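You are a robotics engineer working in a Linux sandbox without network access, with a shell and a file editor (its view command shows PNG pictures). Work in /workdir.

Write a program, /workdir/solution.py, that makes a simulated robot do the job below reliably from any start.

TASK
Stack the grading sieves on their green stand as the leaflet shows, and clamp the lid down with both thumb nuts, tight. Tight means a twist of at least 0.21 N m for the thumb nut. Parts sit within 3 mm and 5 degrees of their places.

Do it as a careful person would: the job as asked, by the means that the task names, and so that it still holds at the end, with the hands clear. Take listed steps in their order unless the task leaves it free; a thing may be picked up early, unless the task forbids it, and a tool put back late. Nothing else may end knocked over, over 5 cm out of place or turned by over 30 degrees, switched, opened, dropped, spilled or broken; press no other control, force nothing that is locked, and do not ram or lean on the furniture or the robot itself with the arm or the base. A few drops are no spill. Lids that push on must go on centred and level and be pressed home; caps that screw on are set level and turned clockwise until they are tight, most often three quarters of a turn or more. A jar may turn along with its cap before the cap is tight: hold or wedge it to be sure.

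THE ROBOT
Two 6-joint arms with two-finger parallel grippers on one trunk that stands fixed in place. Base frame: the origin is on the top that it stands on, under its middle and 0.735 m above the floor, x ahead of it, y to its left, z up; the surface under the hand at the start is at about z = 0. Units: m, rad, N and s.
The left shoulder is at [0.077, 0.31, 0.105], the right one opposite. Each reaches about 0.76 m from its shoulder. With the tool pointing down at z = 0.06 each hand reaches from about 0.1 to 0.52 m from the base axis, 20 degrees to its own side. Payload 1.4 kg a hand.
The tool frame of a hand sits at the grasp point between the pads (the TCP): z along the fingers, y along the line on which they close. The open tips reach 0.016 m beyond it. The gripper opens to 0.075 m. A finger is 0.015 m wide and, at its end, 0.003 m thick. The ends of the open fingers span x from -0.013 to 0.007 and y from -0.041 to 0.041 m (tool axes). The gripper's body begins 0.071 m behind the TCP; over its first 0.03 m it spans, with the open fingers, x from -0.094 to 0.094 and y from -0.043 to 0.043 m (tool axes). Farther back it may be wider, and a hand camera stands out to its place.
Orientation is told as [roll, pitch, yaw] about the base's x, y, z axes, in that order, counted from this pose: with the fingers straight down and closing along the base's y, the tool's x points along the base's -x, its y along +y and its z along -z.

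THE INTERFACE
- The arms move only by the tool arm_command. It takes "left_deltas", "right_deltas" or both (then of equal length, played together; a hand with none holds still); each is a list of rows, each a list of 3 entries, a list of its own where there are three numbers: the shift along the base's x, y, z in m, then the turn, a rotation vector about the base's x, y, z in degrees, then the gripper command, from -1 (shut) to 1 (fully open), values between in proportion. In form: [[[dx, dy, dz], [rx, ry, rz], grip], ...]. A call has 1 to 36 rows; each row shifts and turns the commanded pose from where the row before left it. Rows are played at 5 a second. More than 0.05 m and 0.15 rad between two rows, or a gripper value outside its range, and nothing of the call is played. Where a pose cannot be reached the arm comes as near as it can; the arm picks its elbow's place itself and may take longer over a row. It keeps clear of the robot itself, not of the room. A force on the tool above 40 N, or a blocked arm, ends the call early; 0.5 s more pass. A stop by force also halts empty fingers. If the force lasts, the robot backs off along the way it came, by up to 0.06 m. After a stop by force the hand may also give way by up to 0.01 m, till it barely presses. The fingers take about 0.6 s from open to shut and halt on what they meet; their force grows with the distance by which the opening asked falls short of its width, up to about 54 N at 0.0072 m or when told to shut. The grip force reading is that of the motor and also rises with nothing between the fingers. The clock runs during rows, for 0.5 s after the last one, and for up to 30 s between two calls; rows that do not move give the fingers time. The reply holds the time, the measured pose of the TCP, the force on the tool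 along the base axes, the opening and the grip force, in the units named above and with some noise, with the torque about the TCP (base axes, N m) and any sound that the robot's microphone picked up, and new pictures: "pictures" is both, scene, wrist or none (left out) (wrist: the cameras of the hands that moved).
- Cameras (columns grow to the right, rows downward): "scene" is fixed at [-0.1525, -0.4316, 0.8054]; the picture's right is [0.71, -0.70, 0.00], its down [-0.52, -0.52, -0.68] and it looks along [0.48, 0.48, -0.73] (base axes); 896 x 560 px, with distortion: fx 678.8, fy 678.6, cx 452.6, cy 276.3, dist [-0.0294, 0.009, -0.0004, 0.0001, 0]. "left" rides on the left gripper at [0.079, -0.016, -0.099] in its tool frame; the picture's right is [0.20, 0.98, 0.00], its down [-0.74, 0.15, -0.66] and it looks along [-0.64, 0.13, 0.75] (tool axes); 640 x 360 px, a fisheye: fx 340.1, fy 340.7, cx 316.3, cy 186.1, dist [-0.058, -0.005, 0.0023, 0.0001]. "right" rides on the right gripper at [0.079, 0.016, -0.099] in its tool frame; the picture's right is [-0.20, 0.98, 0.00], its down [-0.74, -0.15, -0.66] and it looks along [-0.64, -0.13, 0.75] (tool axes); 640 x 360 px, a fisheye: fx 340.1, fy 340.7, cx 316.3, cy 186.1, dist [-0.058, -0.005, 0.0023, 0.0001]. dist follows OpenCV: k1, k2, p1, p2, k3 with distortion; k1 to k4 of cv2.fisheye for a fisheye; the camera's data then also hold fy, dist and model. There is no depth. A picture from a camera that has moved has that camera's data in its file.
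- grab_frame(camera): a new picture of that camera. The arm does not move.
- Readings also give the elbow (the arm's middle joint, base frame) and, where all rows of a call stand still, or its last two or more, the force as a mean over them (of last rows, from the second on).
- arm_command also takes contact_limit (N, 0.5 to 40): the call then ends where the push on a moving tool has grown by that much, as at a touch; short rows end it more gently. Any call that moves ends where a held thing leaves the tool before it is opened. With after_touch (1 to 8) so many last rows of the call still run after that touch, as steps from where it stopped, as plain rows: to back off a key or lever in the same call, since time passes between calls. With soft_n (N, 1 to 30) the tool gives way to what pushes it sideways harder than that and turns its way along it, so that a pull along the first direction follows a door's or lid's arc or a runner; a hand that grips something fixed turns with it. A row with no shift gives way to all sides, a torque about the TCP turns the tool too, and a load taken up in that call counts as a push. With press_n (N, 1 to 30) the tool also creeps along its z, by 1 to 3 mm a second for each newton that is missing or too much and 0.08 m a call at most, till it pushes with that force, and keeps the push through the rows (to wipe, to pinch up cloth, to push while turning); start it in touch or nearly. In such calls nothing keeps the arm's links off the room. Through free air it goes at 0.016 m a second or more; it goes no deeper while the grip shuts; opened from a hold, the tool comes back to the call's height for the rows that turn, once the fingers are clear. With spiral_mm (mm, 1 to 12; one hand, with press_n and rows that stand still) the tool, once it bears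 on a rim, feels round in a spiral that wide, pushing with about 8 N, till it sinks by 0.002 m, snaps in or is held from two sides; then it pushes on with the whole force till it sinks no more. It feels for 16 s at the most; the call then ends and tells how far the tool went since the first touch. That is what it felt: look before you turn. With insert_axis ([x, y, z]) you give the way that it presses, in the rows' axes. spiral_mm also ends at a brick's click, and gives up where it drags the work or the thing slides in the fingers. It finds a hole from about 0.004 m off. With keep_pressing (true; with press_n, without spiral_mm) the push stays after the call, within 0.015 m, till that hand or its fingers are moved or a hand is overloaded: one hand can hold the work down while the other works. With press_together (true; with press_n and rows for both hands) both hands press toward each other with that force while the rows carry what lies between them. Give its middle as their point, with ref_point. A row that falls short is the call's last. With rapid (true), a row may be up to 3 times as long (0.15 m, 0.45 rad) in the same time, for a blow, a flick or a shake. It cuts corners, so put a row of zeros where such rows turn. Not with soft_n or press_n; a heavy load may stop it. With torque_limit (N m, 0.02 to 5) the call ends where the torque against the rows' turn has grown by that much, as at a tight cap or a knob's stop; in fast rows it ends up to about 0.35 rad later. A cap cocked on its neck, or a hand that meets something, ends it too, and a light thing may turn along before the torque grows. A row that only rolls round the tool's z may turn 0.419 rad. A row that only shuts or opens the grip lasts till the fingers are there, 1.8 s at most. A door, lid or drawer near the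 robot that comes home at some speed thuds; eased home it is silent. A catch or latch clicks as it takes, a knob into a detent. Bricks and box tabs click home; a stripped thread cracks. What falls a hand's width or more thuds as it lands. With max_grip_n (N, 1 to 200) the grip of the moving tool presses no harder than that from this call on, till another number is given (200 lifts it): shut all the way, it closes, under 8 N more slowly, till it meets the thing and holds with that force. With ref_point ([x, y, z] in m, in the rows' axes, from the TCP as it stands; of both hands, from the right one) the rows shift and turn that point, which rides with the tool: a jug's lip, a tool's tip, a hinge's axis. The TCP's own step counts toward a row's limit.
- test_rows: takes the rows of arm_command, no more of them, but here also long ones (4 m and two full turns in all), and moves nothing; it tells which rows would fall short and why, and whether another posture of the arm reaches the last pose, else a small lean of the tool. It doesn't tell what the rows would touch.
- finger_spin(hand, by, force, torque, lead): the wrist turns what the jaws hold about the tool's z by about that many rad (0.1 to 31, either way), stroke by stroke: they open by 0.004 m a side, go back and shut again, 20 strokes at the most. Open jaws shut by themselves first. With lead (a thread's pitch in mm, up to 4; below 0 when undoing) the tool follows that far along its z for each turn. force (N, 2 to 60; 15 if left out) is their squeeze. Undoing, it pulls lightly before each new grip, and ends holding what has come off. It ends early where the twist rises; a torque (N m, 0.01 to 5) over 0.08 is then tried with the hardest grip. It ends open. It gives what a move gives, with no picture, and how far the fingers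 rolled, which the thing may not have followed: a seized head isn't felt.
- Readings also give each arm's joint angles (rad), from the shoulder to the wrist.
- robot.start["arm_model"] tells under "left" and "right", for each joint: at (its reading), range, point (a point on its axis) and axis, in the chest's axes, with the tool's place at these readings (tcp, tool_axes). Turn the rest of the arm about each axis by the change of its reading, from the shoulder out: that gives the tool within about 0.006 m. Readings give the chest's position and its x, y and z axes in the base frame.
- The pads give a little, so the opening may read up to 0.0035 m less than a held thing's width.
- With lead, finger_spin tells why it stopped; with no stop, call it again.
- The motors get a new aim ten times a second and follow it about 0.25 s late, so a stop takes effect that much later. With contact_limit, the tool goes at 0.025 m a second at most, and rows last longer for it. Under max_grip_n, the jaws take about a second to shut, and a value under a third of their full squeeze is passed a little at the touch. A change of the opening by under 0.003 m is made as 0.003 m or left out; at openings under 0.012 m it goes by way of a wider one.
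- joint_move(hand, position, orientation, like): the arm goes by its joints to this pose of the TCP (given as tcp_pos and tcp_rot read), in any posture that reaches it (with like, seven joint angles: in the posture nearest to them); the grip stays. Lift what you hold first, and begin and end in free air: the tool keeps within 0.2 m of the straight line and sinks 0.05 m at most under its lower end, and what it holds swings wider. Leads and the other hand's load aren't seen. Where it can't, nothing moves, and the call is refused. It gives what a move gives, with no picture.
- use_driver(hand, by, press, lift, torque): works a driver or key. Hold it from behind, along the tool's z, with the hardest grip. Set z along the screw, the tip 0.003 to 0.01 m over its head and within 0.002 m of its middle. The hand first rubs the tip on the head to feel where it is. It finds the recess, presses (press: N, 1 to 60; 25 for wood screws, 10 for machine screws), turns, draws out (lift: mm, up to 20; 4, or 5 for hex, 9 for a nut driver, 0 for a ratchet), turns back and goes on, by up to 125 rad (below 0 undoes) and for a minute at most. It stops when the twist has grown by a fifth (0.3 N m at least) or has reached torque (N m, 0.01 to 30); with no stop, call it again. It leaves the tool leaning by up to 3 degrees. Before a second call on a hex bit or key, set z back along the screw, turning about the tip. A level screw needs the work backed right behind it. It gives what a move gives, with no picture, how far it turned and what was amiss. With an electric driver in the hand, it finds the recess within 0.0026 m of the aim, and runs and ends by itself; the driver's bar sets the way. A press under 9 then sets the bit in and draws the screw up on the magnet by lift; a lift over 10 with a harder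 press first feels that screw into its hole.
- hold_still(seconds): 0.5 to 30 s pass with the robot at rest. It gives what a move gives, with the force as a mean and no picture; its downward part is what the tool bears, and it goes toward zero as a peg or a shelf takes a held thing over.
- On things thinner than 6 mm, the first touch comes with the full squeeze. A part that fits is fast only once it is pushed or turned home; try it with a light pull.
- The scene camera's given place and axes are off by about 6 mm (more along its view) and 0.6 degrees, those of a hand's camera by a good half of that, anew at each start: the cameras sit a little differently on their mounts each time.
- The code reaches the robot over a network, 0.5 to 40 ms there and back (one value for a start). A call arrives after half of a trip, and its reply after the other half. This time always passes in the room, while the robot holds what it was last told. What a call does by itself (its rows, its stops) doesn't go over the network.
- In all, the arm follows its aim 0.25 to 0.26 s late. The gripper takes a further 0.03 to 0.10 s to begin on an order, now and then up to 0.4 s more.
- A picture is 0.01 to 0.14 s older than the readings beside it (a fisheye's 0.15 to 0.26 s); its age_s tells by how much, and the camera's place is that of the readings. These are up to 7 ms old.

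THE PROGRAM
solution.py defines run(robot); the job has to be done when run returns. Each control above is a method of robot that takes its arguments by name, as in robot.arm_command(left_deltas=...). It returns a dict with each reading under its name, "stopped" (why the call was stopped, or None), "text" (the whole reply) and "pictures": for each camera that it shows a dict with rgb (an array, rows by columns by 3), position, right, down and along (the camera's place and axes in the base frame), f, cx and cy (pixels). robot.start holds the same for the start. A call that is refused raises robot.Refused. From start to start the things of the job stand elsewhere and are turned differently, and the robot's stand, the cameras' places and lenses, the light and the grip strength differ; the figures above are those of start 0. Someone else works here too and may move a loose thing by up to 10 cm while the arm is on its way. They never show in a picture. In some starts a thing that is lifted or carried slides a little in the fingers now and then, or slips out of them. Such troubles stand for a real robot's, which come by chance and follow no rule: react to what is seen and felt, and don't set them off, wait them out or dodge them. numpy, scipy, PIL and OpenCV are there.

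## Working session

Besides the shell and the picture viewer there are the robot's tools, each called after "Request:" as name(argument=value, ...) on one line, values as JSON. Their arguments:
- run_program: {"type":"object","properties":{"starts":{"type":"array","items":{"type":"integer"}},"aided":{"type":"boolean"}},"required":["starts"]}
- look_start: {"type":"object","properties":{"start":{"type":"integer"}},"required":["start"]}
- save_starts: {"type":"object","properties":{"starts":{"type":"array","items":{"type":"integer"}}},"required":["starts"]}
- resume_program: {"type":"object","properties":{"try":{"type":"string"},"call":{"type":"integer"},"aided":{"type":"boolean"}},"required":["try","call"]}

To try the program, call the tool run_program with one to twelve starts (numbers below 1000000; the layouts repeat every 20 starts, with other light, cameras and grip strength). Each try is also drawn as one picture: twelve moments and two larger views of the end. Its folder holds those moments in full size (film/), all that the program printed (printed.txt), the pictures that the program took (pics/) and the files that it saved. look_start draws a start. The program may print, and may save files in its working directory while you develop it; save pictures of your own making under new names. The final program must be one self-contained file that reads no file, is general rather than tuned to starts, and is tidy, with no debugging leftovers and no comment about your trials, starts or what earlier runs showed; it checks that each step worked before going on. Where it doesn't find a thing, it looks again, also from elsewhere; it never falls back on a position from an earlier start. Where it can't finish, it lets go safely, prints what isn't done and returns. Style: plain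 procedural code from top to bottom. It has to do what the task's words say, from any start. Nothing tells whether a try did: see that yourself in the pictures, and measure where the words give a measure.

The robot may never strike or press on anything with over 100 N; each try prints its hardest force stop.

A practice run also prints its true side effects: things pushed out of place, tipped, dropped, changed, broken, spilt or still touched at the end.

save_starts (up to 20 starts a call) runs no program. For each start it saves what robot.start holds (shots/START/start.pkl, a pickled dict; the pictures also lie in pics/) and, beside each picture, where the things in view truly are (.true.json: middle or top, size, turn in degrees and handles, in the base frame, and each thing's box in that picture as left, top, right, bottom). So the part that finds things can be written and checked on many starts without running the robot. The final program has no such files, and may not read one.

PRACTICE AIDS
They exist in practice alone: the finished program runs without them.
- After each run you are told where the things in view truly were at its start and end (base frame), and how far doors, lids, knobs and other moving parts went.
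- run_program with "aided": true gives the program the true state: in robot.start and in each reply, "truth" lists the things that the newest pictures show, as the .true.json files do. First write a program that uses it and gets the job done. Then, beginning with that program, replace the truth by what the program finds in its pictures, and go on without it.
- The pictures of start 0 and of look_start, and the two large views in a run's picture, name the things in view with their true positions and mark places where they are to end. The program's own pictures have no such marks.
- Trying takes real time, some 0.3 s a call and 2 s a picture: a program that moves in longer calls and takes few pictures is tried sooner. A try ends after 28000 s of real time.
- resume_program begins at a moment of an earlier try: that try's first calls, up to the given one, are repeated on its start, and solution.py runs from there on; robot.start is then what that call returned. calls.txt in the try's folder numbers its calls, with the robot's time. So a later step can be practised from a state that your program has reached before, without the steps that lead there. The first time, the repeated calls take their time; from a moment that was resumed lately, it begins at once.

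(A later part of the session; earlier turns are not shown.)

```bash
cd /workdir/dev && cat p2_vision.py
```

```text
# ---------------------------------------------------------------- cameras

def camera(picture):
    """Lens, given pose and the features of a picture: log red/blue, log green/red and log brightness."""
    logs = np.log(cv2.GaussianBlur(picture["rgb"].astype(np.float32), (0, 0), 0.8) + 12)
    axes = np.array([picture["right"], picture["down"], picture["along"]], float).T
    return {"pose": (np.array(picture["position"], float), axes), "rgb": picture["rgb"],
            "f": np.array([picture["f"], picture.get("fy", picture["f"])]), "c": np.array([picture["cx"], picture["cy"]]),
            "dist": np.array(picture.get("dist", np.zeros(5)), float), "fisheye": picture.get("model") == "fisheye",
            "features": np.dstack([logs[..., 0] - logs[..., 2], logs[..., 1] - logs[..., 0], logs.mean(2)])}


def stretch(cam, t):
    k = cam["dist"]
    if cam["fisheye"]:
        return 1 + t * (k[0] + t * (k[1] + t * (k[2] + t * k[3])))
    return 1 + t * (k[0] + t * (k[1] + t * k[4]))


def project(cam, pose, P):
    X = (np.asarray(P, float) - pose[0]) @ pose[1]
    r = np.hypot(X[..., 0], X[..., 1]) + 1e-12
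    a = np.arctan2(r, X[..., 2])
    a = a if cam["fisheye"] else np.tan(np.minimum(a, 1.3))
    return X[..., :2] * (a * stretch(cam, np.minimum(a * a, 2.0)) / r)[..., None] * cam["f"] + cam["c"]


def rays(cam, pose, pixels):
    xy = (np.asarray(pixels, float) - cam["c"]) / cam["f"]
    a = r = np.linalg.norm(xy, axis=-1) + 1e-12
    for _ in range(8):
        a = r / stretch(cam, np.minimum(a * a, 2.0))
    a = a if cam["fisheye"] else np.arctan(a)
    return np.concatenate([xy * (np.sin(a) / r)[..., None], np.cos(a)[..., None]], -1) @ pose[1].T


def on_level(cam, pose, pixels, z):
    d = rays(cam, pose, pixels)
    return pose[0] + d * ((z - pose[0][2]) / np.minimum(d[..., 2], -1e-3))[..., None]


def sample(image, pixels, outside=0):
    g = np.asarray(pixels, np.float32)
    flat = g if g.ndim == 3 else g[None]
    values = cv2.remap(image, flat[..., 0], flat[..., 1], cv2.INTER_LINEAR, borderValue=(outside,) * 3)
    return values if g.ndim == 3 else values[0]


# ---------------------------------------------------------------- edge models
# An edge is an array with a row for each point: place (3), tangent (3), outward direction (3), the change of the
# features on going outward (3; zeros for any change), and the radius by which the edge is rounded (1).

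LEAFLET_SLOPE = ry(np.arctan2(LEAFLET_LEAN, LEAFLET_TOP))
ANY, LIGHTER, DARKER = (0, 0, 0), (0, 0, 1), (0, 0, -1)
OFF_WOOD, OFF_GREEN, OFF_STEEL, OFF_BRASS = (-1, 0, 0), (0.3, -0.8, 0.1), (1, 0, 0), (-0.7, 0, 0.2)
OFF_BAND = {"fine": (0.7, -0.3, 0), "medium": (-0.6, 0, 0), "coarse": (-0.3, 0.6, 0)}


def edge(P, T, out, change, rounding=0.0):
    rows = np.empty((len(P), 13))
    rows[:, :3], rows[:, 3:6], rows[:, 6:9], rows[:, 9:12], rows[:, 12] = P, T, out, change, rounding
    return rows


def line_edge(a, b, n, out, change, rounding=0.0):
    a, b = np.asarray(a, float), np.asarray(b, float)
    return edge(a + (b - a) * ((np.arange(n) + 0.5) / n)[:, None], unit(b - a), out, change, rounding)


def ring_edge(pose, height, radius, n, change, arc=(0, np.pi), rounding=0.0, out=(1, 0)):
    """An arc, given by its middle and half its angle; out is the outward direction's radial and upward part."""
    a = arc[0] + arc[1] * ((2 * np.arange(n) + 1) / n - 1)
    c, s, (x, y, z) = np.cos(a)[:, None], np.sin(a)[:, None], pose[1].T
    radial = c * x + s * y
    return edge(pose[0] + z * height + (radius - rounding * out[0]) * radial, c * y - s * x, out[0] * radial + out[1] * z, change, rounding)


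def in_sight(eye, pose, radius):
    """The arcs of a cylinder that face the eye and that face away from it."""
    d = pose[1].T @ (eye - pose[0])
    a, half = np.arctan2(d[1], d[0]), np.arccos(min(radius / (np.hypot(d[0], d[1]) + 1e-9), 0.9))
    return (a, half - 0.12), (a + np.pi, np.pi - half)


def flank_edges(eye, pose, low, high, radius, n, change):
    """Both sides of a cylinder's outline."""
    z = pose[1][:, 2]
    out = unit(np.cross(z, pose[0] - eye))
    return np.vstack([line_edge(pose[0] + z * low, pose[0] + z * high, n, s * out, change, radius) for s in (1, -1)])


def slab_edges(eye, pose, half, low, high, spacing, change, rounding=0.0):
    """The outline of a flat box as seen from above."""
    edges = []
    for k in range(4):
        out, along = (pose[1] @ rz(k * np.pi / 2)).T[:2]
        middle = pose[0] + out * (half[k % 2] - rounding)
        middle = middle + pose[1][:, 2] * (low + rounding if (eye - middle) @ out > 0 else high - rounding)
        reach = along * (half[1 - k % 2] - 2 * rounding - 0.001)
        edges.append(line_edge(middle - reach, middle + reach, int(2 * half[1 - k % 2] / spacing + 0.37), out, change, rounding))
    return np.vstack(edges)


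def finger_edges(gap):
    """The fingers' outlines in the tool's frame."""
    corners = np.array([[8.2, 1.7, 11], [8.2, 6.1, -13.8], [8.3, 21.1, -50], [-10.8, -1.0, 3.3], [-63.9, 2.4, -54.8]]) * 1e-3
    edges = []
    for s in (1, -1):
        P = (corners + [0, gap / 2, 0]) * [1, s, 1]
        edges += [line_edge(P[0], P[1], 12, [0, s, 0], LIGHTER), line_edge(P[1], P[2], 24, [0, s, 0], LIGHTER),
                  line_edge(P[3], P[4], 24, [0, -s, 0], LIGHTER)]
    return np.vstack(edges)


def finger_mask(cam, mount, gap):
    """The pixels that the gripper covers."""
    mask = np.zeros(cam["rgb"].shape[:2], np.uint8)
    tip = [[8, 0, 16], [8, 3, 16], [0, 0, 16], [8, 6, -14], [8, 0, -14], [-26, 0, -14], [-24, 5, -14]]
    root = [[8, 6, -14], [8, 0, -14], [-26, 0, -14], [8, 22, -50], [8, 23, -64], [8, 2, -64], [-70, 2, -60], [-70, 23, -64]]
    hulls = [(np.array(h) * 1e-3 + [0, gap / 2, 0]) * [1, s, 1] for h in (tip, root) for s in (1, -1)]
    hulls.append(np.array([[0.008, y, z] for y in np.linspace(-0.05, 0.05, 5) for z in (-0.064, -0.085)]))
    for P in hulls:
        cv2.fillConvexPoly(mask, cv2.convexHull(np.round(project(cam, mount, P)).astype(np.int32)), 1)
    return np.maximum(cv2.dilate(mask, np.ones((7, 7))), lens_mask(cam))


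def lens_mask(cam):
    """The dark corners of a fisheye picture."""
    v, u = np.indices(cam["rgb"].shape[:2])
    return (cam["fisheye"] & (np.hypot(u - cam["c"][0], v - cam["c"][1]) > 0.97 * cam["f"][0])).astype(np.uint8)


def hidden(eye, P, solids):
    """Which points lie behind one of the solids: (pose, a cylinder's radius or a box's half sizes, low, high)."""
    behind = np.zeros(len(P), bool)
    end = 1 - 0.002 / np.linalg.norm(P - eye, axis=1)
    for pose, size, low, high in solids:
        e, d = (eye - pose[0]) @ pose[1], (P - eye) @ pose[1] + 1e-12
        if np.isscalar(size):
            a, b = (d[:, :2] ** 2).sum(1), d[:, :2] @ e[:2]
            root = np.sqrt(np.maximum(b * b - a * (e[:2] @ e[:2] - size ** 2), 0))
            spans = [((-b - root) / a, (-b + root) / a)]
        else:
            spans = [((-size[i] - e[i]) / d[:, i], (size[i] - e[i]) / d[:, i]) for i in (0, 1)]
        spans = np.sort(spans + [((low - e[2]) / d[:, 2], (high - e[2]) / d[:, 2])], axis=1)
        behind |= np.maximum(spans[:, 0].max(0), 0) < np.minimum(spans[:, 1].min(0), end)
    return behind


# ---------------------------------------------------------------- fitting models to a picture

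def edge_places(eye, rows):
    across = unit(np.cross(rows[:, 3:6], rows[:, :3] - eye))
    return rows[:, :3] + across * (rows[:, 12] * np.sign((across * rows[:, 6:9]).sum(1)))[:, None]


def thinned(pixels):
    """Picks points so that they lie some pixels apart."""
    run = np.cumsum(np.linalg.norm(np.diff(pixels, axis=0, prepend=pixels[:1]), axis=1)) // 2.5
    return np.diff(run, prepend=-1) > 0


def edge_peaks(cam, mask, pixels, normals, change, reach):
    """Across each model point: the offsets searched, how much each looks like its edge, and the exact offsets."""
    steps = np.arange(-reach - 1, reach + 1.01, 0.5)
    grid = pixels[:, None] + steps[None, :, None] * normals[:, None]
    along = (normals[:, ::-1] * [1, -1])[:, None]
    profile = sum(sample(cam["features"], grid + a * along) for a in (-1.3, 0, 1.3)) / 3
    slope = profile[:, 4:] - profile[:, :-4]
    steps, grid = steps[2:-2], grid[:, 2:-2]
    strength = np.where(change.any(1)[:, None], (slope * change[:, None]).sum(2), np.linalg.norm(slope * [1, 1, 0.7], axis=2))
    before, here, after = strength[:, :-2], strength[:, 1:-1], strength[:, 2:]
    found = (here > before) & (here >= after) & (here > 0.04) & (sample(mask, grid, 1)[:, 1:-1] == 0)
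    exact = steps[1:-1] + np.where(found, 0.25 * (before - after) / np.minimum(before - 2 * here + after, -1e-9), 0)
    return steps[1:-1], found * np.minimum(here / 0.14, 1), exact


def coarse_search(steps, peaks, J, offset, cov, precision, reach):
    """The step of the parameters that puts most model points on edges, by random search that narrows down."""
    best, rows = np.zeros(J.shape[1]), np.arange(len(J))
    for blur in np.geomspace(max(reach / 6, 1.5), 1.2, 6):
        near = gaussian_filter1d(maximum_filter1d(peaks, int(2 * blur) | 1, axis=1), 1.4 * blur, axis=1)
        near[:, [0, -1]] = 0
        X = chance.multivariate_normal(best, cov, 1200)
        X[0] = best
        index = np.clip(np.round((X @ J.T - steps[0]) * 2).astype(int), 0, len(steps) - 1)
        score = near[rows, index].sum(1) - (((X + offset) @ precision) * (X + offset)).sum(1)
        top = X[np.argsort(-score)[:40]]
        best, cov = top[:12].mean(0), 1.3 * np.cov(top.T).reshape(cov.shape)
    return best


def fit_edges(cam, model, mean, cov, mask, start=None, spread=None):
    """Finds x for which model(x) = (camera pose, {name: edge}, solids) lies on the picture's edges.

    mean and cov tell what is known beforehand; the search begins at start and covers spread.
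    Returns x, its covariance, the picture's own evidence (normal equations about x), and for each name the
    number of points in view and the share of them that lie on an edge.
    """
    x, precision = np.array(mean if start is None else start, float), np.linalg.inv(cov)
    spread = cov if spread is None else spread
    size = np.array(mask.shape[::-1])
    mask = cv2.copyMakeBorder(mask[3:-3, 3:-3], 3, 3, 3, 3, cv2.BORDER_CONSTANT, value=1)

    def pixels_at(x):
        pose, edges, _ = model(x)
        return project(cam, pose, edge_places(pose[0], np.vstack(list(edges.values()))))

    for share in (1.0, 0.1, 0.0, 0.0):
        pose, edges, solids = model(x)
        rows = np.vstack(list(edges.values()))
        names = np.concatenate([[name] * len(e) for name, e in edges.items()])
        P = edge_places(pose[0], rows)
        u = project(cam, pose, P)
        normals = unit(project(cam, pose, P + 1e-4 * rows[:, 3:6]) - u)[:, ::-1] * [1, -1]
        normals *= np.sign(((project(cam, pose, P + 1e-4 * rows[:, 6:9]) - u) * normals).sum(1))[:, None]
        J = np.stack([((pixels_at(x + 1e-6 * e) - u) * normals).sum(1) / 1e-6 for e in np.eye(len(x))], 1)
        keep = (u > 2).all(1) & (u < size - 3).all(1) & ((P - pose[0]) @ pose[1][:, 2] > 0) & (np.abs(J).max(1) < 3e4)
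        keep &= ~hidden(pose[0], P, solids) & thinned(u)
        if share == 0:
            keep &= sample(mask, u, 1) == 0
        if keep.sum() < 8:
            return {"x": x, "cov": cov, "A": 0 * cov, "b": 0 * x, "quality": 0.0, "seen": {name: (0, 0.0) for name in edges}}
        u, normals, J, rows, names = u[keep], normals[keep], J[keep], rows[keep], names[keep]
        reach = int(np.clip(3 * np.percentile(np.sqrt(share * ((J @ spread) * J).sum(1)), 90), 5, 70))
        steps, peaks, exact = edge_peaks(cam, mask, u, normals, rows[:, 9:12], reach)
        step = coarse_search(steps, peaks, J, x - mean, share * spread, precision, reach) if reach > 5 else 0 * x
        for width in (2.5, 2, 1.5, 1.2, 1, 1):
            misses = exact - (J @ step)[:, None]
            pick = np.arange(len(u)), (peaks * np.exp(-0.5 * (misses / (1.3 * width)) ** 2)).argmax(1)
            miss = misses[pick]
            weight = 0.7 * peaks[pick] / (1 + (miss / width) ** 2) ** 2
            A, b = (J * weight[:, None]).T @ J, (J * weight[:, None]).T @ miss
            last = np.linalg.solve(A + precision, b - precision @ (x + step - mean))
            step = step + last
        x = x + step
    hit = (peaks[pick] > 0) & (np.abs(miss) < 1.5)
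    seen = {name: (int((names == name).sum()), float(hit[names == name].sum() / max((names == name).sum(), 1))) for name in edges}
    quality = float((peaks[pick] * np.exp(-0.5 * miss ** 2)).mean())
    return {"x": x, "cov": np.linalg.inv(A + precision), "A": A, "b": b - A @ last, "quality": quality, "seen": seen}


def agreement(fit, names):
    """The number of these edges' points that were confirmed, and their share of those in view."""
    hits = sum(fit["seen"][name][0] * fit["seen"][name][1] for name in names)
    return hits, hits / max(sum(fit["seen"][name][0] for name in names), 1)


def best_fit(names, *arguments, start, spread):
    """Fits as fit_edges does, and searches again more widely while the named edges agree badly."""
    fits = []
    for scale in (1, 0.4, 3, 6):
        fits.append(fit_edges(*arguments, start=start, spread=spread * scale))
        if agreement(fits[-1], names)[1] > 0.75:
            break
    return max(fits, key=lambda fit: agreement(fit, names)[0])


def find_mount(hand, cam):
    """The camera's pose in the tool's frame, from where it sees the open fingers."""
    s = SIDE[hand]
    along, right = unit(np.array([-0.6428, s * 0.1334, 0.7543])), np.array([s * 0.2032, 0.9791, 0])
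    right = unit(right - along * (right @ along))
    drawn = np.array([0.079, -s * 0.0165, -0.0987]), np.array([right, np.cross(along, right), along]).T
    edges = {"fingers": finger_edges(opening(hand))}
    fit = fit_edges(cam, lambda x: (nudged(drawn, x), edges, []), np.zeros(6), np.diag([0.0035 ** 2] * 3 + [0.004 ** 2] * 3), lens_mask(cam))
    return nudged(drawn, fit["x"]), fit["seen"]["fingers"][1]


# ---------------------------------------------------------------- models of the things
# A thing's pose has its origin in the middle of its foot; world["things"] holds those that are not in a hand.

def all_poses():
    return {**{name: world[name] for name in ("board", "stand", "leaflet") if name in world}, **world["things"]}


def all_solids(but=None):
    return [solid for name, pose in all_poses().items() if name != but for solid in solids_of(name, pose)]


def rod_foot(k, stand=None):
    stand = stand or world["stand"]
    return stand[0] + stand[1][:, 1] * ROD_OFFSET * k


def board_edges(eye, pose):
    return slab_edges(eye, pose, BOARD_HALF, 0, BOARD_TOP, 0.01, OFF_WOOD)


def leaflet_edges(eye, pose):
    corners = [pose[0] + pose[1] @ [LEAFLET_LEAN * up, LEAFLET_HALF * side, LEAFLET_TOP * up] for up, side in ((0, 1), (0, -1), (1, -1), (1, 1))]
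    return np.vstack([line_edge(a, b, 30, unit(a + b - corners[0] - corners[2]), DARKER) for a, b in zip(corners, corners[1:] + corners[:1])])


def stand_edges(eye, pose):
    edges = {"plate": slab_edges(eye, pose, PLATE_HALF, PLATE_LOW, PLATE_TOP, 0.005, OFF_GREEN, PLATE_ROUND)}
    near, far = in_sight(eye, pose, SEAT_OUTER)
    edges["seat"] = np.vstack([ring_edge(pose, SEAT_TOP, SEAT_OUTER, 20, DARKER, near),
                               ring_edge(pose, SEAT_TOP, SEAT_INNER, 20, LIGHTER, (far[0], 1.1))])
    rods = [(rod_foot(k, pose), pose[1]) for k in (1, -1)]
    edges["rods"] = np.vstack([flank_edges(eye, rod, 0.04, 0.165, ROD_RADIUS, 20, ANY) for rod in rods])
    edges["tips"] = np.vstack([flank_edges(eye, rod, 0.165, ROD_TOP - 0.002, THREAD_RADIUS, 12, ANY) for rod in rods])
    return edges


def sieve_edges(eye, name, pose):
    near, far = in_sight(eye, pose, RIM_RADIUS)
    band = OFF_BAND.get(name, ANY)
    edges = [flank_edges(eye, pose, BAND_LOW, BAND_HIGH, RIM_RADIUS, 6, band)]
    if name in OFF_BAND:
        edges += [ring_edge(pose, z, RIM_RADIUS, 24, band, near, out=(0, s)) for z, s in ((BAND_LOW, -1), (BAND_HIGH, 1))]
    if name not in world["stack"][1:]:
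        edges.append(ring_edge(pose, SHOULDER, RIM_RADIUS, 12 if name in OFF_BAND else 24, ANY, near))
    if name not in world["stack"][:-1]:
        edges += [ring_edge(pose, SIEVE_HEIGHT - BEAD, RIM_RADIUS, 44, ANY, far, BEAD),
                  ring_edge(pose, BEAD_LOW, RIM_RADIUS, 20, OFF_STEEL, near),
                  ring_edge(pose, SIEVE_HEIGHT - BEAD, MOUTH_RADIUS, 20, ANY, near, BEAD, (-1, 0))]
    return np.vstack(edges)


def lid_edges(eye, pose):
    near, far = in_sight(eye, pose, RIM_RADIUS)
    holes = [ring_edge(shifted(pose, pose[1][:, 0] * ROD_OFFSET * k), BAR_TOP, HOLE_RADIUS, 14, ANY) for k in (1, -1)]
    discs = [ring_edge(pose, LID_DISC, DISC_RADIUS, 30, ANY, (k * np.pi / 2, 1.2)) for k in (1, -1)]
    bar = slab_edges(eye, pose, BAR_HALF, BAR_TOP, BAR_TOP, 0.003, ANY)
    facing = ((eye - bar[:, :3]) * bar[:, 6:9]).sum(1) > 0
    beyond = np.abs((bar[:, :3] - pose[0]) @ pose[1][:, 0]) > RIM_RADIUS
    lower = bar[beyond] - np.r_[pose[1][:, 2] * (BAR_TOP - BAR_LOW), np.zeros(10)]
    far = in_sight(eye, pose, KNOB_RADIUS)[1]
    return np.vstack(holes + discs + [bar[facing | beyond], lower[facing[beyond]],
                                      ring_edge(pose, KNOB_TOP - KNOB_ROUND, KNOB_RADIUS, 12, LIGHTER, far, KNOB_ROUND),
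                                      flank_edges(eye, pose, KNOB_TOP - 0.014, KNOB_TOP - 0.002, KNOB_RADIUS, 4, LIGHTER)])


def drum_edges(eye, pose, low, high, radius, n, change):
    """The outline of a cylinder: the arc of its lower end, that of its upper end, and its flanks."""
    arcs = in_sight(eye, pose, radius)
    level = pose[1][:, 2] @ (eye - pose[0])
    return [ring_edge(pose, low, radius, n, change, arcs[int(level < low)]), ring_edge(pose, high, radius, n, change, arcs[int(level > high)]),
            flank_edges(eye, pose, low, high, radius, n // 6, change)]


def face_in_sight(eye, nut):
    """The height of that end of a nut which the eye sees."""
    return NUT_HEIGHT * (nut[1][:, 2] @ (eye - nut[0]) > NUT_HEIGHT / 2)


def nut_edges(eye, pose):
    face, near = face_in_sight(eye, pose), in_sight(eye, pose, NUT_RADIUS)[0]
    hub = ring_edge(pose, 0, HUB_RADIUS, 14, OFF_BRASS, near) if face else ring_edge(pose, 0, HUB_RADIUS, 20, ANY)
    return np.vstack(drum_edges(eye, pose, HUB_HEIGHT, NUT_HEIGHT, NUT_RADIUS, 24, OFF_BRASS)
                     + [hub, ring_edge(pose, face, BORE_RADIUS, 10, ANY), ring_edge(pose, max(face, HUB_HEIGHT), NUT_RADIUS, 14, ANY, near)])


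def edges_of(eye, name, pose):
    if name == "stand":
        return stand_edges(eye, pose)
    if name in ROUND_PARTS:
        return {name: sieve_edges(eye, name, pose)}
    return {name: {"board": board_edges, "leaflet": leaflet_edges, "lid": lid_edges}.get(name, nut_edges)(eye, pose)}


def solids_of(name, pose):
    """Cylinders and boxes that a thing fills."""
    if name == "leaflet":
        return [(compose(pose, (np.array([0.003, 0, 0]), LEAFLET_SLOPE)), (0.001, LEAFLET_HALF - 0.002), 0, LEAFLET_TOP)]
    if name == "board":
        return [(pose, np.subtract(BOARD_HALF, 0.001), 0, BOARD_TOP - 0.001)]
    if name == "stand":
        return [(pose, np.subtract(PLATE_HALF, 0.002), PLATE_LOW, PLATE_TOP - 0.002)]
    if name in ROUND_PARTS:
        return [(pose, RIM_RADIUS - 0.003, SHOULDER, SIEVE_HEIGHT - 0.004)]
    if name == "lid":
        return [(pose, RIM_RADIUS - 0.001, 0.008, LID_DISC - 0.001), (pose, np.subtract(BAR_HALF, 0.0005), BAR_LOW + 0.0005, BAR_TOP - 0.0005),
                (pose, KNOB_RADIUS - 0.001, BAR_TOP + 0.004, KNOB_TOP - 0.001)]
    return [(pose, NUT_RADIUS - 0.0006, HUB_HEIGHT + 0.0004, NUT_HEIGHT - 0.0004), (pose, HUB_RADIUS - 0.0006, 0.0004, HUB_HEIGHT)]


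def nudged_thing(name, pose, x):
    """A thing's pose nudged about the height at which it is gripped."""
    height = (SIEVE_HEIGHT if name in ORDER else KNOB_TOP - 0.01 if name == "lid" else 0.012) * UP
    return compose(nudged(compose(pose, (height, np.eye(3))), x), (-height, np.eye(3)))


def look(hand, free=None, picture=None):
    """Takes a wrist picture and learns the hand's true pose from it.

    free gives things, lying or held, whose poses are found too: {name: six spreads of shift and turn}.
    Returns the fit; its "poses" are those things' poses. The caller decides whether to believe them.
    """
    cam = camera(picture or still_picture(hand))
    free, mount, read, held = free or {}, state["mount"][hand], read_pose(hand), state["held"][hand]
    state["looks"] += 1
    error, error_cov = hand_error(hand, read)
    loose = np.ravel(list(free.values()))
    fixed = [name for name in ["board", "stand"] + world["stack"] if name not in free]

    def poses_at(x):
        tool = nudged(read, x)
        poses = all_poses()
        if held:
            poses[held[0]] = compose(tool, held[1])
        if len(x) > 6:
            nudges = np.zeros(len(loose))
            nudges[loose > 0] = x[6:]
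            poses.update({name: nudged_thing(name, poses[name], nudge) for name, nudge in zip(free, nudges.reshape(-1, 6))})
        return compose(tool, mount), poses

    def model(x):
        eye, poses = poses_at(x)
        drawn = fixed + [name for name in free if len(x) > 6 or name in ["board", "stand"] + world["stack"]]
        return (eye, {part: rows for name in drawn for part, rows in edges_of(eye[0], name, poses[name]).items()},
                [solid for name, pose in poses.items() for solid in solids_of(name, pose)])

    marks = ["board", "plate", "seat", "rods"] + world["stack"]
    mask = finger_mask(cam, mount, opening(hand))
    fit = best_fit(marks, cam, model, error, error_cov, mask, start=error, spread=2 * error_cov)
    extra = np.diag(loose[loose > 0] ** 2)
    if free:
        rest = np.zeros(len(extra))
        start, near = (fit["x"], fit["cov"]) if agreement(fit, marks)[1] > 0.5 else (error, error_cov)
        fit = best_fit(free, cam, model, np.r_[error, rest], block_diag(error_cov, extra), mask,
                       start=np.r_[start, rest], spread=block_diag(near, extra))
    fit["eye"], fit["poses"] = poses_at(fit["x"])
    fit.update(cam=cam, mask=mask, tool=nudged(read, fit["x"]), model=model)
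    fit["located"] = any(hits > 20 and share > 0.55 for hits, share in (agreement(fit, marks), agreement(fit, fit["seen"])))
    if fit["located"]:
        A, b, extra = fit["A"], fit["b"], np.linalg.inv(extra)
        gain = A[:6, 6:] @ np.linalg.inv(A[6:, 6:] + extra)
        values, vectors = np.linalg.eigh(A[:6, :6] - gain @ A[6:, :6])
        roots = np.sqrt(np.maximum(values, 1e-3))
        L = (vectors * roots).T
        pull = b[:6] - gain @ (b[6:] - extra @ fit["x"][6:])
        note_error(hand, error_basis(hand, read), L, L @ fit["x"][:6] + vectors.T @ pull / roots)
    return fit
```

```bash
cd /workdir/dev && cat p3_motion.py p4_survey.py
```

```text
# ---------------------------------------------------------------- clearance

def hand_balls(hand, gap, held):
    """Balls (x, y, z, radius in the tool's frame) that fill the gripper, its camera and what it holds."""
    finger = np.array([[4, 2, 12, 3], [2, 3, 4, 5], [-6, 2, 2, 4], [2, 4, -8, 6], [-14, 3, -9, 5], [0, 7, -22, 8], [-13, 6, -22, 8],
                       [-27, 4, -22, 7], [-2, 11, -38, 10], [-20, 10, -38, 10], [-40, 7, -38, 9], [-4, 13, -55, 12],
                       [-29, 13, -55, 12], [-54, 12, -54, 13], [-74, 12, -63, 14], [-85, 12, -74, 13]]) * 1e-3
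    finger = finger + [0, gap / 2, 0, 0]
    side = -SIDE[hand]
    body = [[x, y, -76, 13] for x in (-82, -56, -30, -4) for y in (-32, -11, 11, 32)]
    body += [[-44, 0, z, 32] for z in (-105, -135, -166)] + [[-80, 0, -105, 20]]
    body += [[86, 17 * side, -107, 20], [62, 13 * side, -112, 10], [42, 10 * side, -116, 10], [22, 7 * side, -120, 10], [2, 4 * side, -124, 10]]
    balls = [finger, finger * [1, -1, 1, 1], np.array(body) * 1e-3]
    if held:
        own = thing_balls(held[0])
        balls.append(np.c_[held[1][0] + own[:, :3] @ held[1][1].T, own[:, 3]])
    return np.vstack(balls)


def thing_balls(name):
    a = np.linspace(0, 2 * np.pi, 20, endpoint=False)
    ring = np.c_[np.cos(a), np.sin(a), 0 * a, 0 * a]
    if name in ORDER:
        return np.vstack([ring * (RIM_RADIUS - 0.008) + [0, 0, z, 0.008] for z in (0.008, 0.021, 0.034)])
    if name == "lid":
        bar = [[x * k, 0, 0.014, 0.011] for x in (0.058, 0.073) for k in (1, -1)]
        return np.vstack([ring * (RIM_RADIUS - 0.006) + [0, 0, 0.006, 0.006], bar, [[0, 0, 0.029, 0.014]]])
    return ring[::2] * 0.008 + [0, 0, 0.01, 0.008]


def arm_balls(hand, q):
    points, axes, _ = arm_chain(hand, q)
    forearm = np.linspace(points[2] + 0.03 * UP, points[3], 6)
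    upper = np.linspace(points[1], points[2], 6)
    motor = points[4] + np.outer([0.01, 0.05], axes[4])
    return np.c_[np.vstack([forearm, upper, motor]), [0.045] * 12 + [0.038] * 2]


def body_gap(hand, q):
    """How far the wrist is from coming too near to the first joint's axis, and the gripper to the arm's foot and upper arm."""
    points, _, pose = arm_chain(hand, q)
    outward = (points[4] - points[0]) @ rz(q[0])[:, 0] - 0.07
    if q[2] < 1.9:
        return outward
    body = np.c_[np.vstack([points[0] + np.outer([0.03, 0.11], UP), np.linspace(points[1], points[2], 9)[1:6]]), [0.08, 0.064] + [0.036] * 5]
    own = placed(state["gripper"][hand], pose)
    return min(outward, (np.linalg.norm(own[:, None, :3] - body[:, :3], axis=2) - own[:, None, 3] - body[:, 3]).min())


def arm_room(hand, pose):
    """How much room the arm has at a read pose, in rad or the like: to its joints' ends, its full stretch and its own body."""
    q = joints_for(hand, pose)
    room = min((q - Q_LOW).min(), (Q_HIGH - q).min(), 0.55 * (q[2] - 0.24) ** 2 - 0.03)
    return room if room < 0 else min(room, 0.06 + 9 * body_gap(hand, q))


def cylinder_gap(P, centre, radius, top):
    side, above = np.hypot(P[:, 0] - centre[0], P[:, 1] - centre[1]) - radius, P[:, 2] - top
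    return np.hypot(np.maximum(side, 0), np.maximum(above, 0)) + np.minimum(np.maximum(side, above), 0)


def box_gap(P, pose, half, top):
    local = (P - pose[0]) @ pose[1]
    d = np.c_[np.abs(local[:, :2]) - half, local[:, 2] - top]
    return np.linalg.norm(np.maximum(d, 0), axis=1) + np.minimum(d.max(1), 0)


def leaflet_gap(P):
    block = compose(world["leaflet"], (LEAFLET_SLOPE[:, 0] * 0.1, LEAFLET_SLOPE))
    return box_gap(P, block, (0.1, LEAFLET_HALF), np.hypot(LEAFLET_LEAN, LEAFLET_TOP))


def gaps(balls, skip=()):
    """How far each ball is from the nearest thing in the room, leaving out those named."""
    P = balls[:, :3]
    found = [P[:, 2], np.hypot(P[:, 0], P[:, 1]) - 0.07, leaflet_gap(P), box_gap(P, world["board"], BOARD_HALF, BOARD_TOP),
             box_gap(P, world["stand"], PLATE_HALF, SEAT_TOP)]
    found += [cylinder_gap(P, rod_foot(k), ROD_RADIUS, ROD_TOP) for k in (1, -1) if k not in skip]
    for name, pose in world["things"].items():
        if name in skip:
            continue
        if name in ORDER:
            found.append(cylinder_gap(P, pose[0], RIM_RADIUS, pose[0][2] + SIEVE_HEIGHT))
        elif name == "lid":
            found += [cylinder_gap(P, pose[0], RIM_RADIUS, pose[0][2] + LID_DISC), box_gap(P, pose, BAR_HALF, BAR_TOP),
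                      cylinder_gap(P, pose[0], KNOB_RADIUS, pose[0][2] + KNOB_TOP)]
        else:
            found.append(np.linalg.norm(P - pose[0] - pose[1][:, 2] * 0.011, axis=1) - 0.016)
    return np.min(found, 0) - balls[:, 3]


def placed(balls, pose):
    return np.c_[pose[0] + balls[:, :3] @ pose[1].T, balls[:, 3]]


def clearance(hand, poses, gap, held=None):
    """For each true pose of the tool, how far the arm and its load stay from everything, also from things not yet found."""
    own = hand_balls(hand, gap, held)
    balls = np.array([np.vstack([placed(own, pose), arm_balls(hand, joints_for(hand, pose))]) for pose in poses])
    room = gaps(balls.reshape(-1, 4)).reshape(len(poses), -1).min(1)
    room = np.minimum(room, (balls[:, :len(own), 2] - own[:, 3]).min(1) - 0.04)
    other = "right" if hand == "left" else "left"
    pose = read_pose(other)
    rest = np.vstack([placed(hand_balls(other, 0.075, state["held"][other])[10::4], pose), arm_balls(other, joints_for(other, pose))])
    apart = np.linalg.norm(balls[:, ::3, None, :3] - rest[:, :3], axis=3) - balls[:, ::3, None, 3] - rest[:, 3]
    return np.minimum(room, apart.min((1, 2)) - 0.02)


# ---------------------------------------------------------------- moving

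def call(name, **arguments):
    try:
        reply = getattr(state["robot"], name)(**arguments)
    except state["robot"].Refused as refusal:
        raise Mishap(f"the robot refused {name}: {refusal}") from None
    state["reading"].update({key: value for key, value in reply.items() if key.startswith(("left_", "right_"))})
    return reply


def come_to_rest(hand):
    for _ in range(6):
        before = read_pose(hand)
        call("hold_still", seconds=0.5)
        moved = difference(read_pose(hand), before)
        if np.linalg.norm(moved[:3]) < 0.0006 and np.linalg.norm(moved[3:]) < 0.003:
            return


def still_picture(hand):
    """A wrist picture that fits the readings, although it is older than they are."""
    come_to_rest(hand)
    return call("grab_frame", camera=hand)["pictures"][hand]


def play(hand, steps, rest=0, rapid=False):
    """Sends rows, then so many still rows. A step is a read pose to go to, or a gap for the fingers."""
    rows = []
    for step in list(steps) + [None] * rest:
        pose = step if isinstance(step, tuple) else state["aim"][hand]
        if np.isscalar(step):
            state["grip"][hand] = float(np.clip(step / 0.0375 - 1, -1, 1))
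        move = difference(pose, state["aim"][hand])
        parts = int(max(np.linalg.norm(move[:3]) / 0.045, np.linalg.norm(move[3:]) / (0.42 if rapid else 0.14))) + 1
        rows += [[(move[:3] / parts).tolist(), np.degrees(move[3:] / parts).tolist(), state["grip"][hand]]] * parts
        state["aim"][hand] = pose
    for i in range(0, len(rows), 36):
        reply = call("arm_command", **{hand + "_deltas": rows[i:i + 36]}, rapid=rapid)
        if reply["stopped"] or "out of reach" in reply["text"]:
            miss, state["aim"][hand] = difference(state["aim"][hand], read_pose(hand)), read_pose(hand)
            if reply["stopped"] or i + 36 < len(rows) or np.linalg.norm(miss[:3]) > 0.02:
                raise Mishap(f"the {hand} arm did not get there ({reply['stopped'] or 'out of reach'})")


def eased(n):
    """So many shares of a way, closer together at its ends."""
    t = np.arange(1, n + 1) / n
    return t - 0.4 * np.sin(2 * np.pi * t) / (2 * np.pi)


def straight(a, b, step=0.012, turn=0.07):
    d = difference(b, a)
    n = int(max(np.linalg.norm(d[:3]) / step, np.linalg.norm(d[3:]) / turn)) + 1
    return [nudged(a, d * (i + 1) / n) for i in range(n)]


def slide(hand, pose, step=0.012):
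    """Moves in a straight line to a true pose."""
    play(hand, straight(state["aim"][hand], as_read(hand, pose), step))


def settle(hand, pose, within=0.0008, tries=5):
    """Corrects what friction leaves of the way to a true pose. Returns the distance that remains."""
    goal = as_read(hand, pose)
    for i in range(tries + 1):
        miss = difference(goal, read_pose(hand))
        if i == tries or (np.linalg.norm(miss[:3]) < within and np.linalg.norm(miss[3:]) < 8 * within):
            return np.linalg.norm(miss[:3])
        aim = nudged(state["aim"][hand], 0.8 * miss)
        lead = difference(aim, goal)
        lead *= min(1, 0.012 / (np.linalg.norm(lead[:3]) + 1e-9), 0.05 / (np.linalg.norm(lead[3:]) + 1e-9))
        play(hand, [nudged(goal, lead)], rest=1)


def joint_path(hand, corners, step=0.03, turn=0.11):
    """Read poses along straight lines in joint space, slower at the corners."""
    poses = []
    for a, b in zip(corners, corners[1:]):
        fine = [tool_pose(hand, a + (b - a) * t) for t in np.linspace(0, 1, 5)]
        moves = np.array([difference(p, q) for p, q in zip(fine, fine[1:])])
        n = int(4.8 * max(np.linalg.norm(moves[:, :3], axis=1).max() / step, np.linalg.norm(moves[:, 3:], axis=1).max() / turn)) + 1
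        poses += [tool_pose(hand, a + (b - a) * s) for s in eased(n)]
    return poses


def find_route(hand, start, goal, gap):
    """Corners of a way in joint space that keeps clear of everything, or None."""
    held = state["held"][hand]
    ends = [tool_pose(hand, q) for q in (start, goal)]
    errors = [hand_error(hand, pose)[0] for pose in ends]
    error = np.mean([np.r_[e[:3], pose[1].T @ e[3:]] for e, pose in zip(errors, ends)], 0)

    def room(qs):
        poses = [tool_pose(hand, q) for q in qs]
        found = clearance(hand, [(p + error[:3], R @ rot(error[3:])) for p, R in poses], gap, held)
        return poses, np.minimum(found, [body_gap(hand, q) + 0.016 for q in qs])

    end_room = room([start, goal])[1]

    def passable(a, b):
        n = int(np.abs((b - a) * [1, 1, 1, 0.6, 0.5, 0.4]).sum() / 0.04) + 2
        poses, found = room([a + (b - a) * t for t in np.linspace(0, 1, n)])
        wanted = np.min([[0.022] * n] + [[r - 0.003 + 0.15 * np.linalg.norm(p - end[0]) for p, _ in poses] for r, end in zip(end_room, ends)], 0)
        return (found >= wanted).all()

    if passable(start, goal):
        return [start, goal]
    reached = [[[start]], [[goal]]]
    for i in range(500):
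        mine, theirs = reached[i % 2], reached[1 - i % 2]
        way = mine[0] if i < 60 or chance.random() < 0.4 else mine[chance.integers(len(mine))]
        q = way[-1] + (theirs[0][0] - way[-1]) * chance.random() * chance.choice([0, 0.5, 1])
        q = q + chance.normal(size=6) * [0.1, 0.1, 0.1, 0.15, 0.08, 0.15] + np.array([0, -0.45, 0, 0.1, 0, 0]) * chance.random()
        q[2] -= 0.4 * chance.random()
        q = np.clip(q, Q_LOW + 0.03, Q_HIGH - 0.03)
        if room([q])[1][0] < 0.022 or not passable(way[-1], q):
            continue
        mine.append(way + [q])
        for other in [theirs[0]] + sorted(theirs[1:], key=lambda w: np.abs(w[-1] - q).sum())[:2]:
            if passable(q, other[-1]):
                route = mine[-1] + other[::-1]
                return route[::-1] if i % 2 else route
    return None


def travel(hand, pose, gap=None):
    """Goes round all obstacles to a true pose."""
    start = np.clip(joints_for(hand, state["aim"][hand]), Q_LOW, Q_HIGH)
    goal = np.clip(joints_for(hand, as_read(hand, pose)), Q_LOW + 0.005, Q_HIGH - 0.005)
    route = arm_room(hand, as_read(hand, pose)) > -0.05 and find_route(hand, start, goal, max(opening(hand), gap or 0))
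    if not route:
        raise Mishap(f"the {hand} arm has no free way to {np.round(pose[0], 3)}")
    play(hand, [gap] * (gap is not None) + joint_path(hand, route))


def parking_joints(hand):
    return np.array([0.9 * SIDE[hand], -0.45, 1.75, 1.3, 0, 0])


def park(hand):
    """Takes an arm out of the other's way."""
    if np.abs(joints_for(hand, state["aim"][hand]) - parking_joints(hand)).max() > 0.2:
        travel(hand, tool_pose(hand, parking_joints(hand)))


def rise(hand):
    """Lifts the hand straight up over all things and parks it, for which nothing needs to be known."""
    p, R = state["aim"][hand]
    across = rz(np.radians(bearing(hand, p)))[:, 1]
    heights = np.linspace(p[2], max(p[2], 0.26), 7)
    play(hand, [(at_height(p, z), rot(-across * 4.4 * max(z - max(p[2], 0.13), 0)) @ R) for z in heights])
    play(hand, joint_path(hand, [joints_for(hand, state["aim"][hand]), parking_joints(hand)]))


def begin(robot):
    state.update(robot=robot, reading=dict(robot.start), looks=0, errors={hand: [] for hand in SIDE}, solved={},
                 held={hand: None for hand in SIDE}, grip={hand: 1.0 for hand in SIDE}, mount={},
                 offset={hand: (np.zeros(3), np.eye(3)) for hand in SIDE}, hints={}, trust={}, sweeps={}, mishaps=0)
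    state.update(aim={hand: read_pose(hand) for hand in SIDE}, gripper={hand: hand_balls(hand, 0.075, None) for hand in SIDE})
    world.clear()
    world.update(things={}, stack=[], rods={})


# ---------------------------------------------------------------- finding things in a picture
# A view is a picture whose camera pose is known: {"cam", "eye", "mask"}.

CELL = 0.002
TABLE = np.dstack(np.mgrid[0.0:0.8:CELL, -0.7:0.8:CELL])
BAND_COLOURS = {"pan": (-0.15, 0.05), "fine": (-1.0, 0.4), "medium": (0.7, -0.08), "coarse": (0.6, -0.65)}


def from_above(view, z):
    """The picture's features as a map of the level at height z, and where that map is valid."""
    pixels = project(view["cam"], view["eye"], np.dstack([TABLE, np.full(TABLE.shape[:2], z)]))
    return sample(view["cam"]["features"], pixels), sample(view["mask"], pixels, 1) == 0


def around(reach):
    """Offsets of the cells of a map filter, as complex numbers."""
    steps = np.arange(-int(reach / CELL), int(reach / CELL) + 1) * CELL
    return steps[:, None] + 1j * steps[None, :]


def mean_over(image, shape):
    return cv2.filter2D(image.astype(np.float32), -1, (shape / np.abs(shape).sum()).astype(np.float32))


def best_cells(score, least, count, apart):
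    cells = np.argwhere((score > least) & (score == maximum_filter(score, int(2 * apart / CELL))))
    return sorted(map(tuple, cells), key=lambda cell: -score[cell])[:count]


def fixture_at(xy, yaw):
    stand = np.array([xy[0], xy[1], 0.0]), rz(yaw)
    return {"stand": stand, "board": shifted(stand, -STAND_AHEAD * stand[1][:, 0])}


def find_fixture(cam):
    """Finds the board with the green stand in a scene picture, and with it the camera's exact pose."""
    view = {"cam": cam, "eye": cam["pose"], "mask": lens_mask(cam)}
    features, valid = from_above(view, PLATE_TOP - 0.004)
    wooden = np.where(valid, features @ OFF_GREEN, 0)
    scores, yaws = [], np.radians(np.arange(-80, 91, 10))
    for yaw in yaws:
        local = around(0.14) * np.exp(-1j * yaw)
        beyond = np.array([s * local.real - PLATE_HALF[0] for s in (1, -1)] + [s * local.imag - PLATE_HALF[1] for s in (1, -1)])
        margins = [mean_over(wooden, (np.abs(side - 0.016) < 0.01) & (side == beyond.max(0))) for side in beyond]
        scores.append(np.sort(margins, 0)[:2].mean(0) - mean_over(wooden, beyond.max(0) < -0.004))
    cov, fits = np.diag([0.005 ** 2] * 3 + [0.008 ** 2] * 3 + [0.008 ** 2] * 2 + [0.06 ** 2]), []

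    def model(x):
        eye, poses = nudged(cam["pose"], x), fixture_at(x[6:8], x[8])
        return eye, {**stand_edges(eye[0], poses["stand"]), "board": board_edges(eye[0], poses["board"])}, solids_of("stand", poses["stand"])

    for cell in best_cells(np.max(scores, 0), 0.1, 3, 0.06):
        mean = np.r_[np.zeros(6), TABLE[cell], yaws[np.argmax([score[cell] for score in scores])]]
        fits += [fit_edges(cam, model, mean, cov, view["mask"], spread=cov * scale) for scale in (1, 2)]
    fit = max(fits, key=lambda fit: agreement(fit, fit["seen"])[0], default=None)
    if not fit or agreement(fit, ["plate", "seat"])[1] < 0.55 or agreement(fit, ["board"])[1] < 0.3:
        return False
    world.update(fixture_at(fit["x"][6:8], fit["x"][8]))
    state["scene"] = nudged(cam["pose"], fit["x"])
    return True


def scene_view(picture):
    cam = camera(picture)
    return {"cam": cam, "eye": state["scene"], "mask": lens_mask(cam)}


def fit_thing(view, name, pose, spreads):
    """Fits one thing to a view. Returns how well it agrees (0 to 1), the points in view, and its pose."""
    loose, others = np.flatnonzero(spreads), all_solids(but=name)

    def pose_at(x):
        return nudged_thing(name, pose, np.eye(6)[:, loose] @ x)

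    def model(x):
        return view["eye"], edges_of(view["eye"][0], name, pose_at(x)), solids_of(name, pose_at(x)) + others

    fit = fit_edges(view["cam"], model, np.zeros(len(loose)), np.diag(np.square(spreads)[loose]), view["mask"])
    return fit["quality"], fit["seen"][name][0], pose_at(fit["x"])


def find_leaflet(view):
    """Finds the leaflet, which stands behind the board."""
    fits = [fit_thing(view, "leaflet", compose(world["board"], (np.array([BOARD_HALF[0] + 0.03, y, 0]), np.eye(3))), [0.012, 0.015, 0, 0, 0, 0.03])
            for y in np.arange(-0.33, 0.34, 0.03)]
    world["leaflet"] = max(fits, key=lambda fit: fit[0] * fit[1])[2]


def ground_at(p):
    """The height of the surface under a point."""
    if box_gap(at_height(p, 0)[None], world["stand"], PLATE_HALF, 1)[0] < 0:
        return PLATE_TOP
    return BOARD_TOP * (box_gap(at_height(p, 0)[None], world["board"], BOARD_HALF, 1)[0] < 0)


def vacant(p, radius):
    """Whether a thing of this radius could lie here beside those that are known."""
    beside = [np.linalg.norm((middle_of(pose) - p)[:2]) - (NUT_RADIUS + 0.004 if name in NUTS else RIM_RADIUS)
              for name, pose in world["things"].items() if name not in world["rods"].values()]
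    return min(beside + [leaflet_gap(at_height(p, 0.005)[None])[0]]) > radius - 0.01


def wood_colour(view):
    P = world["board"][0] + np.c_[chance.uniform(-1, 1, (600, 2)) * BOARD_HALF, np.full(600, BOARD_TOP)] @ world["board"][1].T
    pixels = project(view["cam"], view["eye"], P)
    found = sample(view["cam"]["features"], pixels)[sample(view["mask"], pixels, 1) == 0]
    wooden = found[(found[:, 0] > 0.2) & (found[:, 1] > -0.4)]
    return np.median(wooden, 0) if len(wooden) > 20 else np.array([0.45, -0.15, 4.6])


def band_name(view, pose):
    """Which of the round parts this is, by the colour of its side; None if the view does not show that clearly."""
    arc = in_sight(view["eye"][0], pose, RIM_RADIUS)[0][0], 0.9
    heights = np.linspace(BAND_LOW + 0.003, BAND_HIGH - 0.003, 5)
    pixels = np.array([project(view["cam"], view["eye"], ring_edge(pose, z, RIM_RADIUS, 21, ANY, arc)[:, :3]) for z in heights])
    visible = (sample(view["mask"], pixels, 1) == 0).all(0)
    if visible.sum() < 8 or np.linalg.norm(pixels[0] - pixels[-1], axis=1).mean() < 3.5:
        return None
    colours = (sample(view["cam"]["features"], pixels)[:, visible] - wood_colour(view))[..., :2].reshape(-1, 1, 2)
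    votes = np.bincount(np.linalg.norm(colours - [BAND_COLOURS[name] for name in ORDER], axis=2).argmin(1), minlength=4) / len(colours)
    if votes[0] > 0.85:
        return "pan"
    return ORDER[1 + votes[1:].argmax()] if votes[1:].max() > 0.45 else None


def ring_places(view, height, radius):
    """Where a ring of this radius lies at this height above the board, the likeliest place first."""
    features, valid = from_above(view, BOARD_TOP + height)
    slope = np.gradient(features, axis=0) + 1j * np.gradient(features, axis=1)
    grain = (slope ** 2).sum(2)
    grain *= cv2.erode(valid.astype(np.uint8), np.ones((3, 3))) / (np.abs(grain) + 0.04 ** 2)
    offsets = around(radius + 0.01)
    ring = np.exp(-0.5 * ((np.abs(offsets) - radius) / 0.002) ** 2) * unit(offsets[..., None])[..., 0] ** 2
    score = (mean_over(grain.real, ring.real) + mean_over(grain.imag, ring.imag)) * 2 / np.pi
    places = [TABLE[cell] for cell in best_cells(score, 0.15, 10, 0.02)]
    return [at_height(p, ground_at(p)) for p in places]


def register(name, pose, quality, points):
    """Notes a find, unless a surer one has its name or its place."""
    trust = quality * np.sqrt(points)
    rivals = [other for other, at in world["things"].items()
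              if other == name or (other not in NUTS and np.linalg.norm((at[0] - pose[0]) * [1, 1, 3]) < 1.6 * RIM_RADIUS)]
    if all(other not in world["stack"] and state["trust"][other] < trust for other in rivals):
        for other in rivals:
            del world["things"][other]
        world["things"][name], state["trust"][name] = pose, trust


def find_sieves(view):
    for p in ring_places(view, SIEVE_HEIGHT - 0.001, RIM_RADIUS - 0.001) + [next_seat()[0]]:
        pose = fit_thing(view, "round part", (p, np.eye(3)), [0.003, 0.003, 0, 0, 0, 0])[2]
        name = band_name(view, pose)
        if name and name not in world["stack"]:
            quality, points, pose = fit_thing(view, name, pose, [0.002, 0.002, 0, 0, 0, 0])
            if quality > 0.3: note("sieve", name, quality, points, pose)
            if quality > (0.6 if name == "pan" else 0.5) and points > 50:
                register(name, pose, quality, points)


def find_lid(view):
    places = sorted(ring_places(view, LID_DISC, DISC_RADIUS), key=lambda p: not vacant(p, RIM_RADIUS))[:3]
    places += [next_seat()[0]] * (len(world["stack"]) == len(ORDER))
    fits = [fit_thing(view, "lid", (p, rz(yaw)), [0.003, 0.003, 0, 0, 0, 0.15]) for p in places for yaw in np.arange(0, 3.1, 0.35)]
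    quality, points, pose = max((fit for fit in fits if fit[1] > 40), key=lambda fit: fit[0], default=(0, 0, None))
    note("lid", "lid", quality, points, pose)
    if quality > 0.62:
        register("lid", pose, quality, points)


def middle_of(nut):
    return nut[0] + nut[1][:, 2] * NUT_MIDDLE


def resting_nut(middle, R, ground):
    """The pose of a nut with these axes that touches the ground and has the middle of its head over that point."""
    lowest = min(h * R[2, 2] - r * np.hypot(R[0, 2], R[1, 2]) for h, r in ((0, HUB_RADIUS), (HUB_HEIGHT, NUT_RADIUS), (NUT_HEIGHT, NUT_RADIUS)))
    return at_height(middle - R[:, 2] * NUT_MIDDLE, ground - lowest), R


def bore_darkness(view, nut):
    """How much darker than the face around it the picture is where this nut has its bore, from 0 to 1."""
    face = face_in_sight(view["eye"][0], nut)
    rings = [ring_edge(nut, face, radius, 16, ANY)[:, :3] for radius in (0.002, 0.0063)]
    inner, outer = (np.median(sample(view["cam"]["features"], project(view["cam"], view["eye"], P))[:, 2]) for P in rings)
    return np.clip((outer - inner) / 0.6, 0, 1)


def fit_nut(view, name, point):
    """Fits a nut seen toward that point in all ways that it can lie: on its hub or head, tipped over, or on its rim."""
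    axes = [np.eye(3), rx(np.pi)] + [rz(yaw) @ ry(tilt) for tilt in (0.88, np.pi / 2) for yaw in np.arange(0, 6.2, np.pi / 5)]
    eye, fits = view["eye"][0], []

    def merit(fit):
        return (fit[0] + 0.15 * bore_darkness(view, fit[2]) + 0.04 * (tilt_of(fit[2][1]) < 15)) * np.sqrt(fit[1])

    for tried, spread in ((axes[::3], 0.006), (axes, 0.003)):
        for ground in (0, BOARD_TOP, PLATE_TOP):
            middle = eye + (point - eye) * (ground + NUT_MIDDLE - eye[2]) / (point[2] - eye[2])
            if any(ground_at(middle + 0.01 * rz(a)[0]) == ground for a in np.arange(4) * np.pi / 2):
                fits += [fit_thing(view, name, resting_nut(middle, R, ground), [spread, spread, 0.001, 0.12, 0.12, 0]) for R in tried]
        fit = max(fits, key=merit, default=(0, 0, (point, np.eye(3))))
        if fit[0] < 0.3:
            break
        point = middle_of(fit[2])
    return fit


def find_nuts(view):
    """Nuts are small spots that are yellower than all around them."""
    features, valid = from_above(view, 0.02)
    features = features - wood_colour(view)
    yellow = np.clip(features[..., 0] + features[..., 1] - np.abs(features[..., 1]), -0.05, 0.6) * valid
    offsets = np.abs(around(0.05))
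    score = mean_over(yellow, offsets < 0.012) - 2 * np.maximum(mean_over(yellow, np.abs(offsets - 0.04) < 0.01), 0)
    points = [at_height(TABLE[cell], 0.02) for cell in best_cells(score, 0.12, 40, 0.018)]
    for point in [p for p in points if not hidden(view["eye"][0], p[None], all_solids())[0] and vacant(p, NUT_RADIUS)][:5]:
        missing = [name for name in NUTS if name not in world["things"]]
        if missing:
            name = min(missing, key=lambda name: np.linalg.norm(state["hints"].get(name, UP) - point))
            quality, points, pose = fit_nut(view, name, point)
            note("nut", round(tilt_of(pose[1])), quality, points, pose)
            if quality > 0.55 and points > 20 and vacant(middle_of(pose), NUT_RADIUS):
                world["things"][name] = pose


def survey(view):
    """Adds the things that the view shows to those that are known. Nuts wait till the yellow sieve is told from them."""
    if any(name not in world["things"] for name in ORDER):
        find_sieves(view)
    if "lid" not in world["things"]:
        find_lid(view)
    if "medium" in world["things"] and any(name not in world["things"] for name in NUTS):
        find_nuts(view)
```

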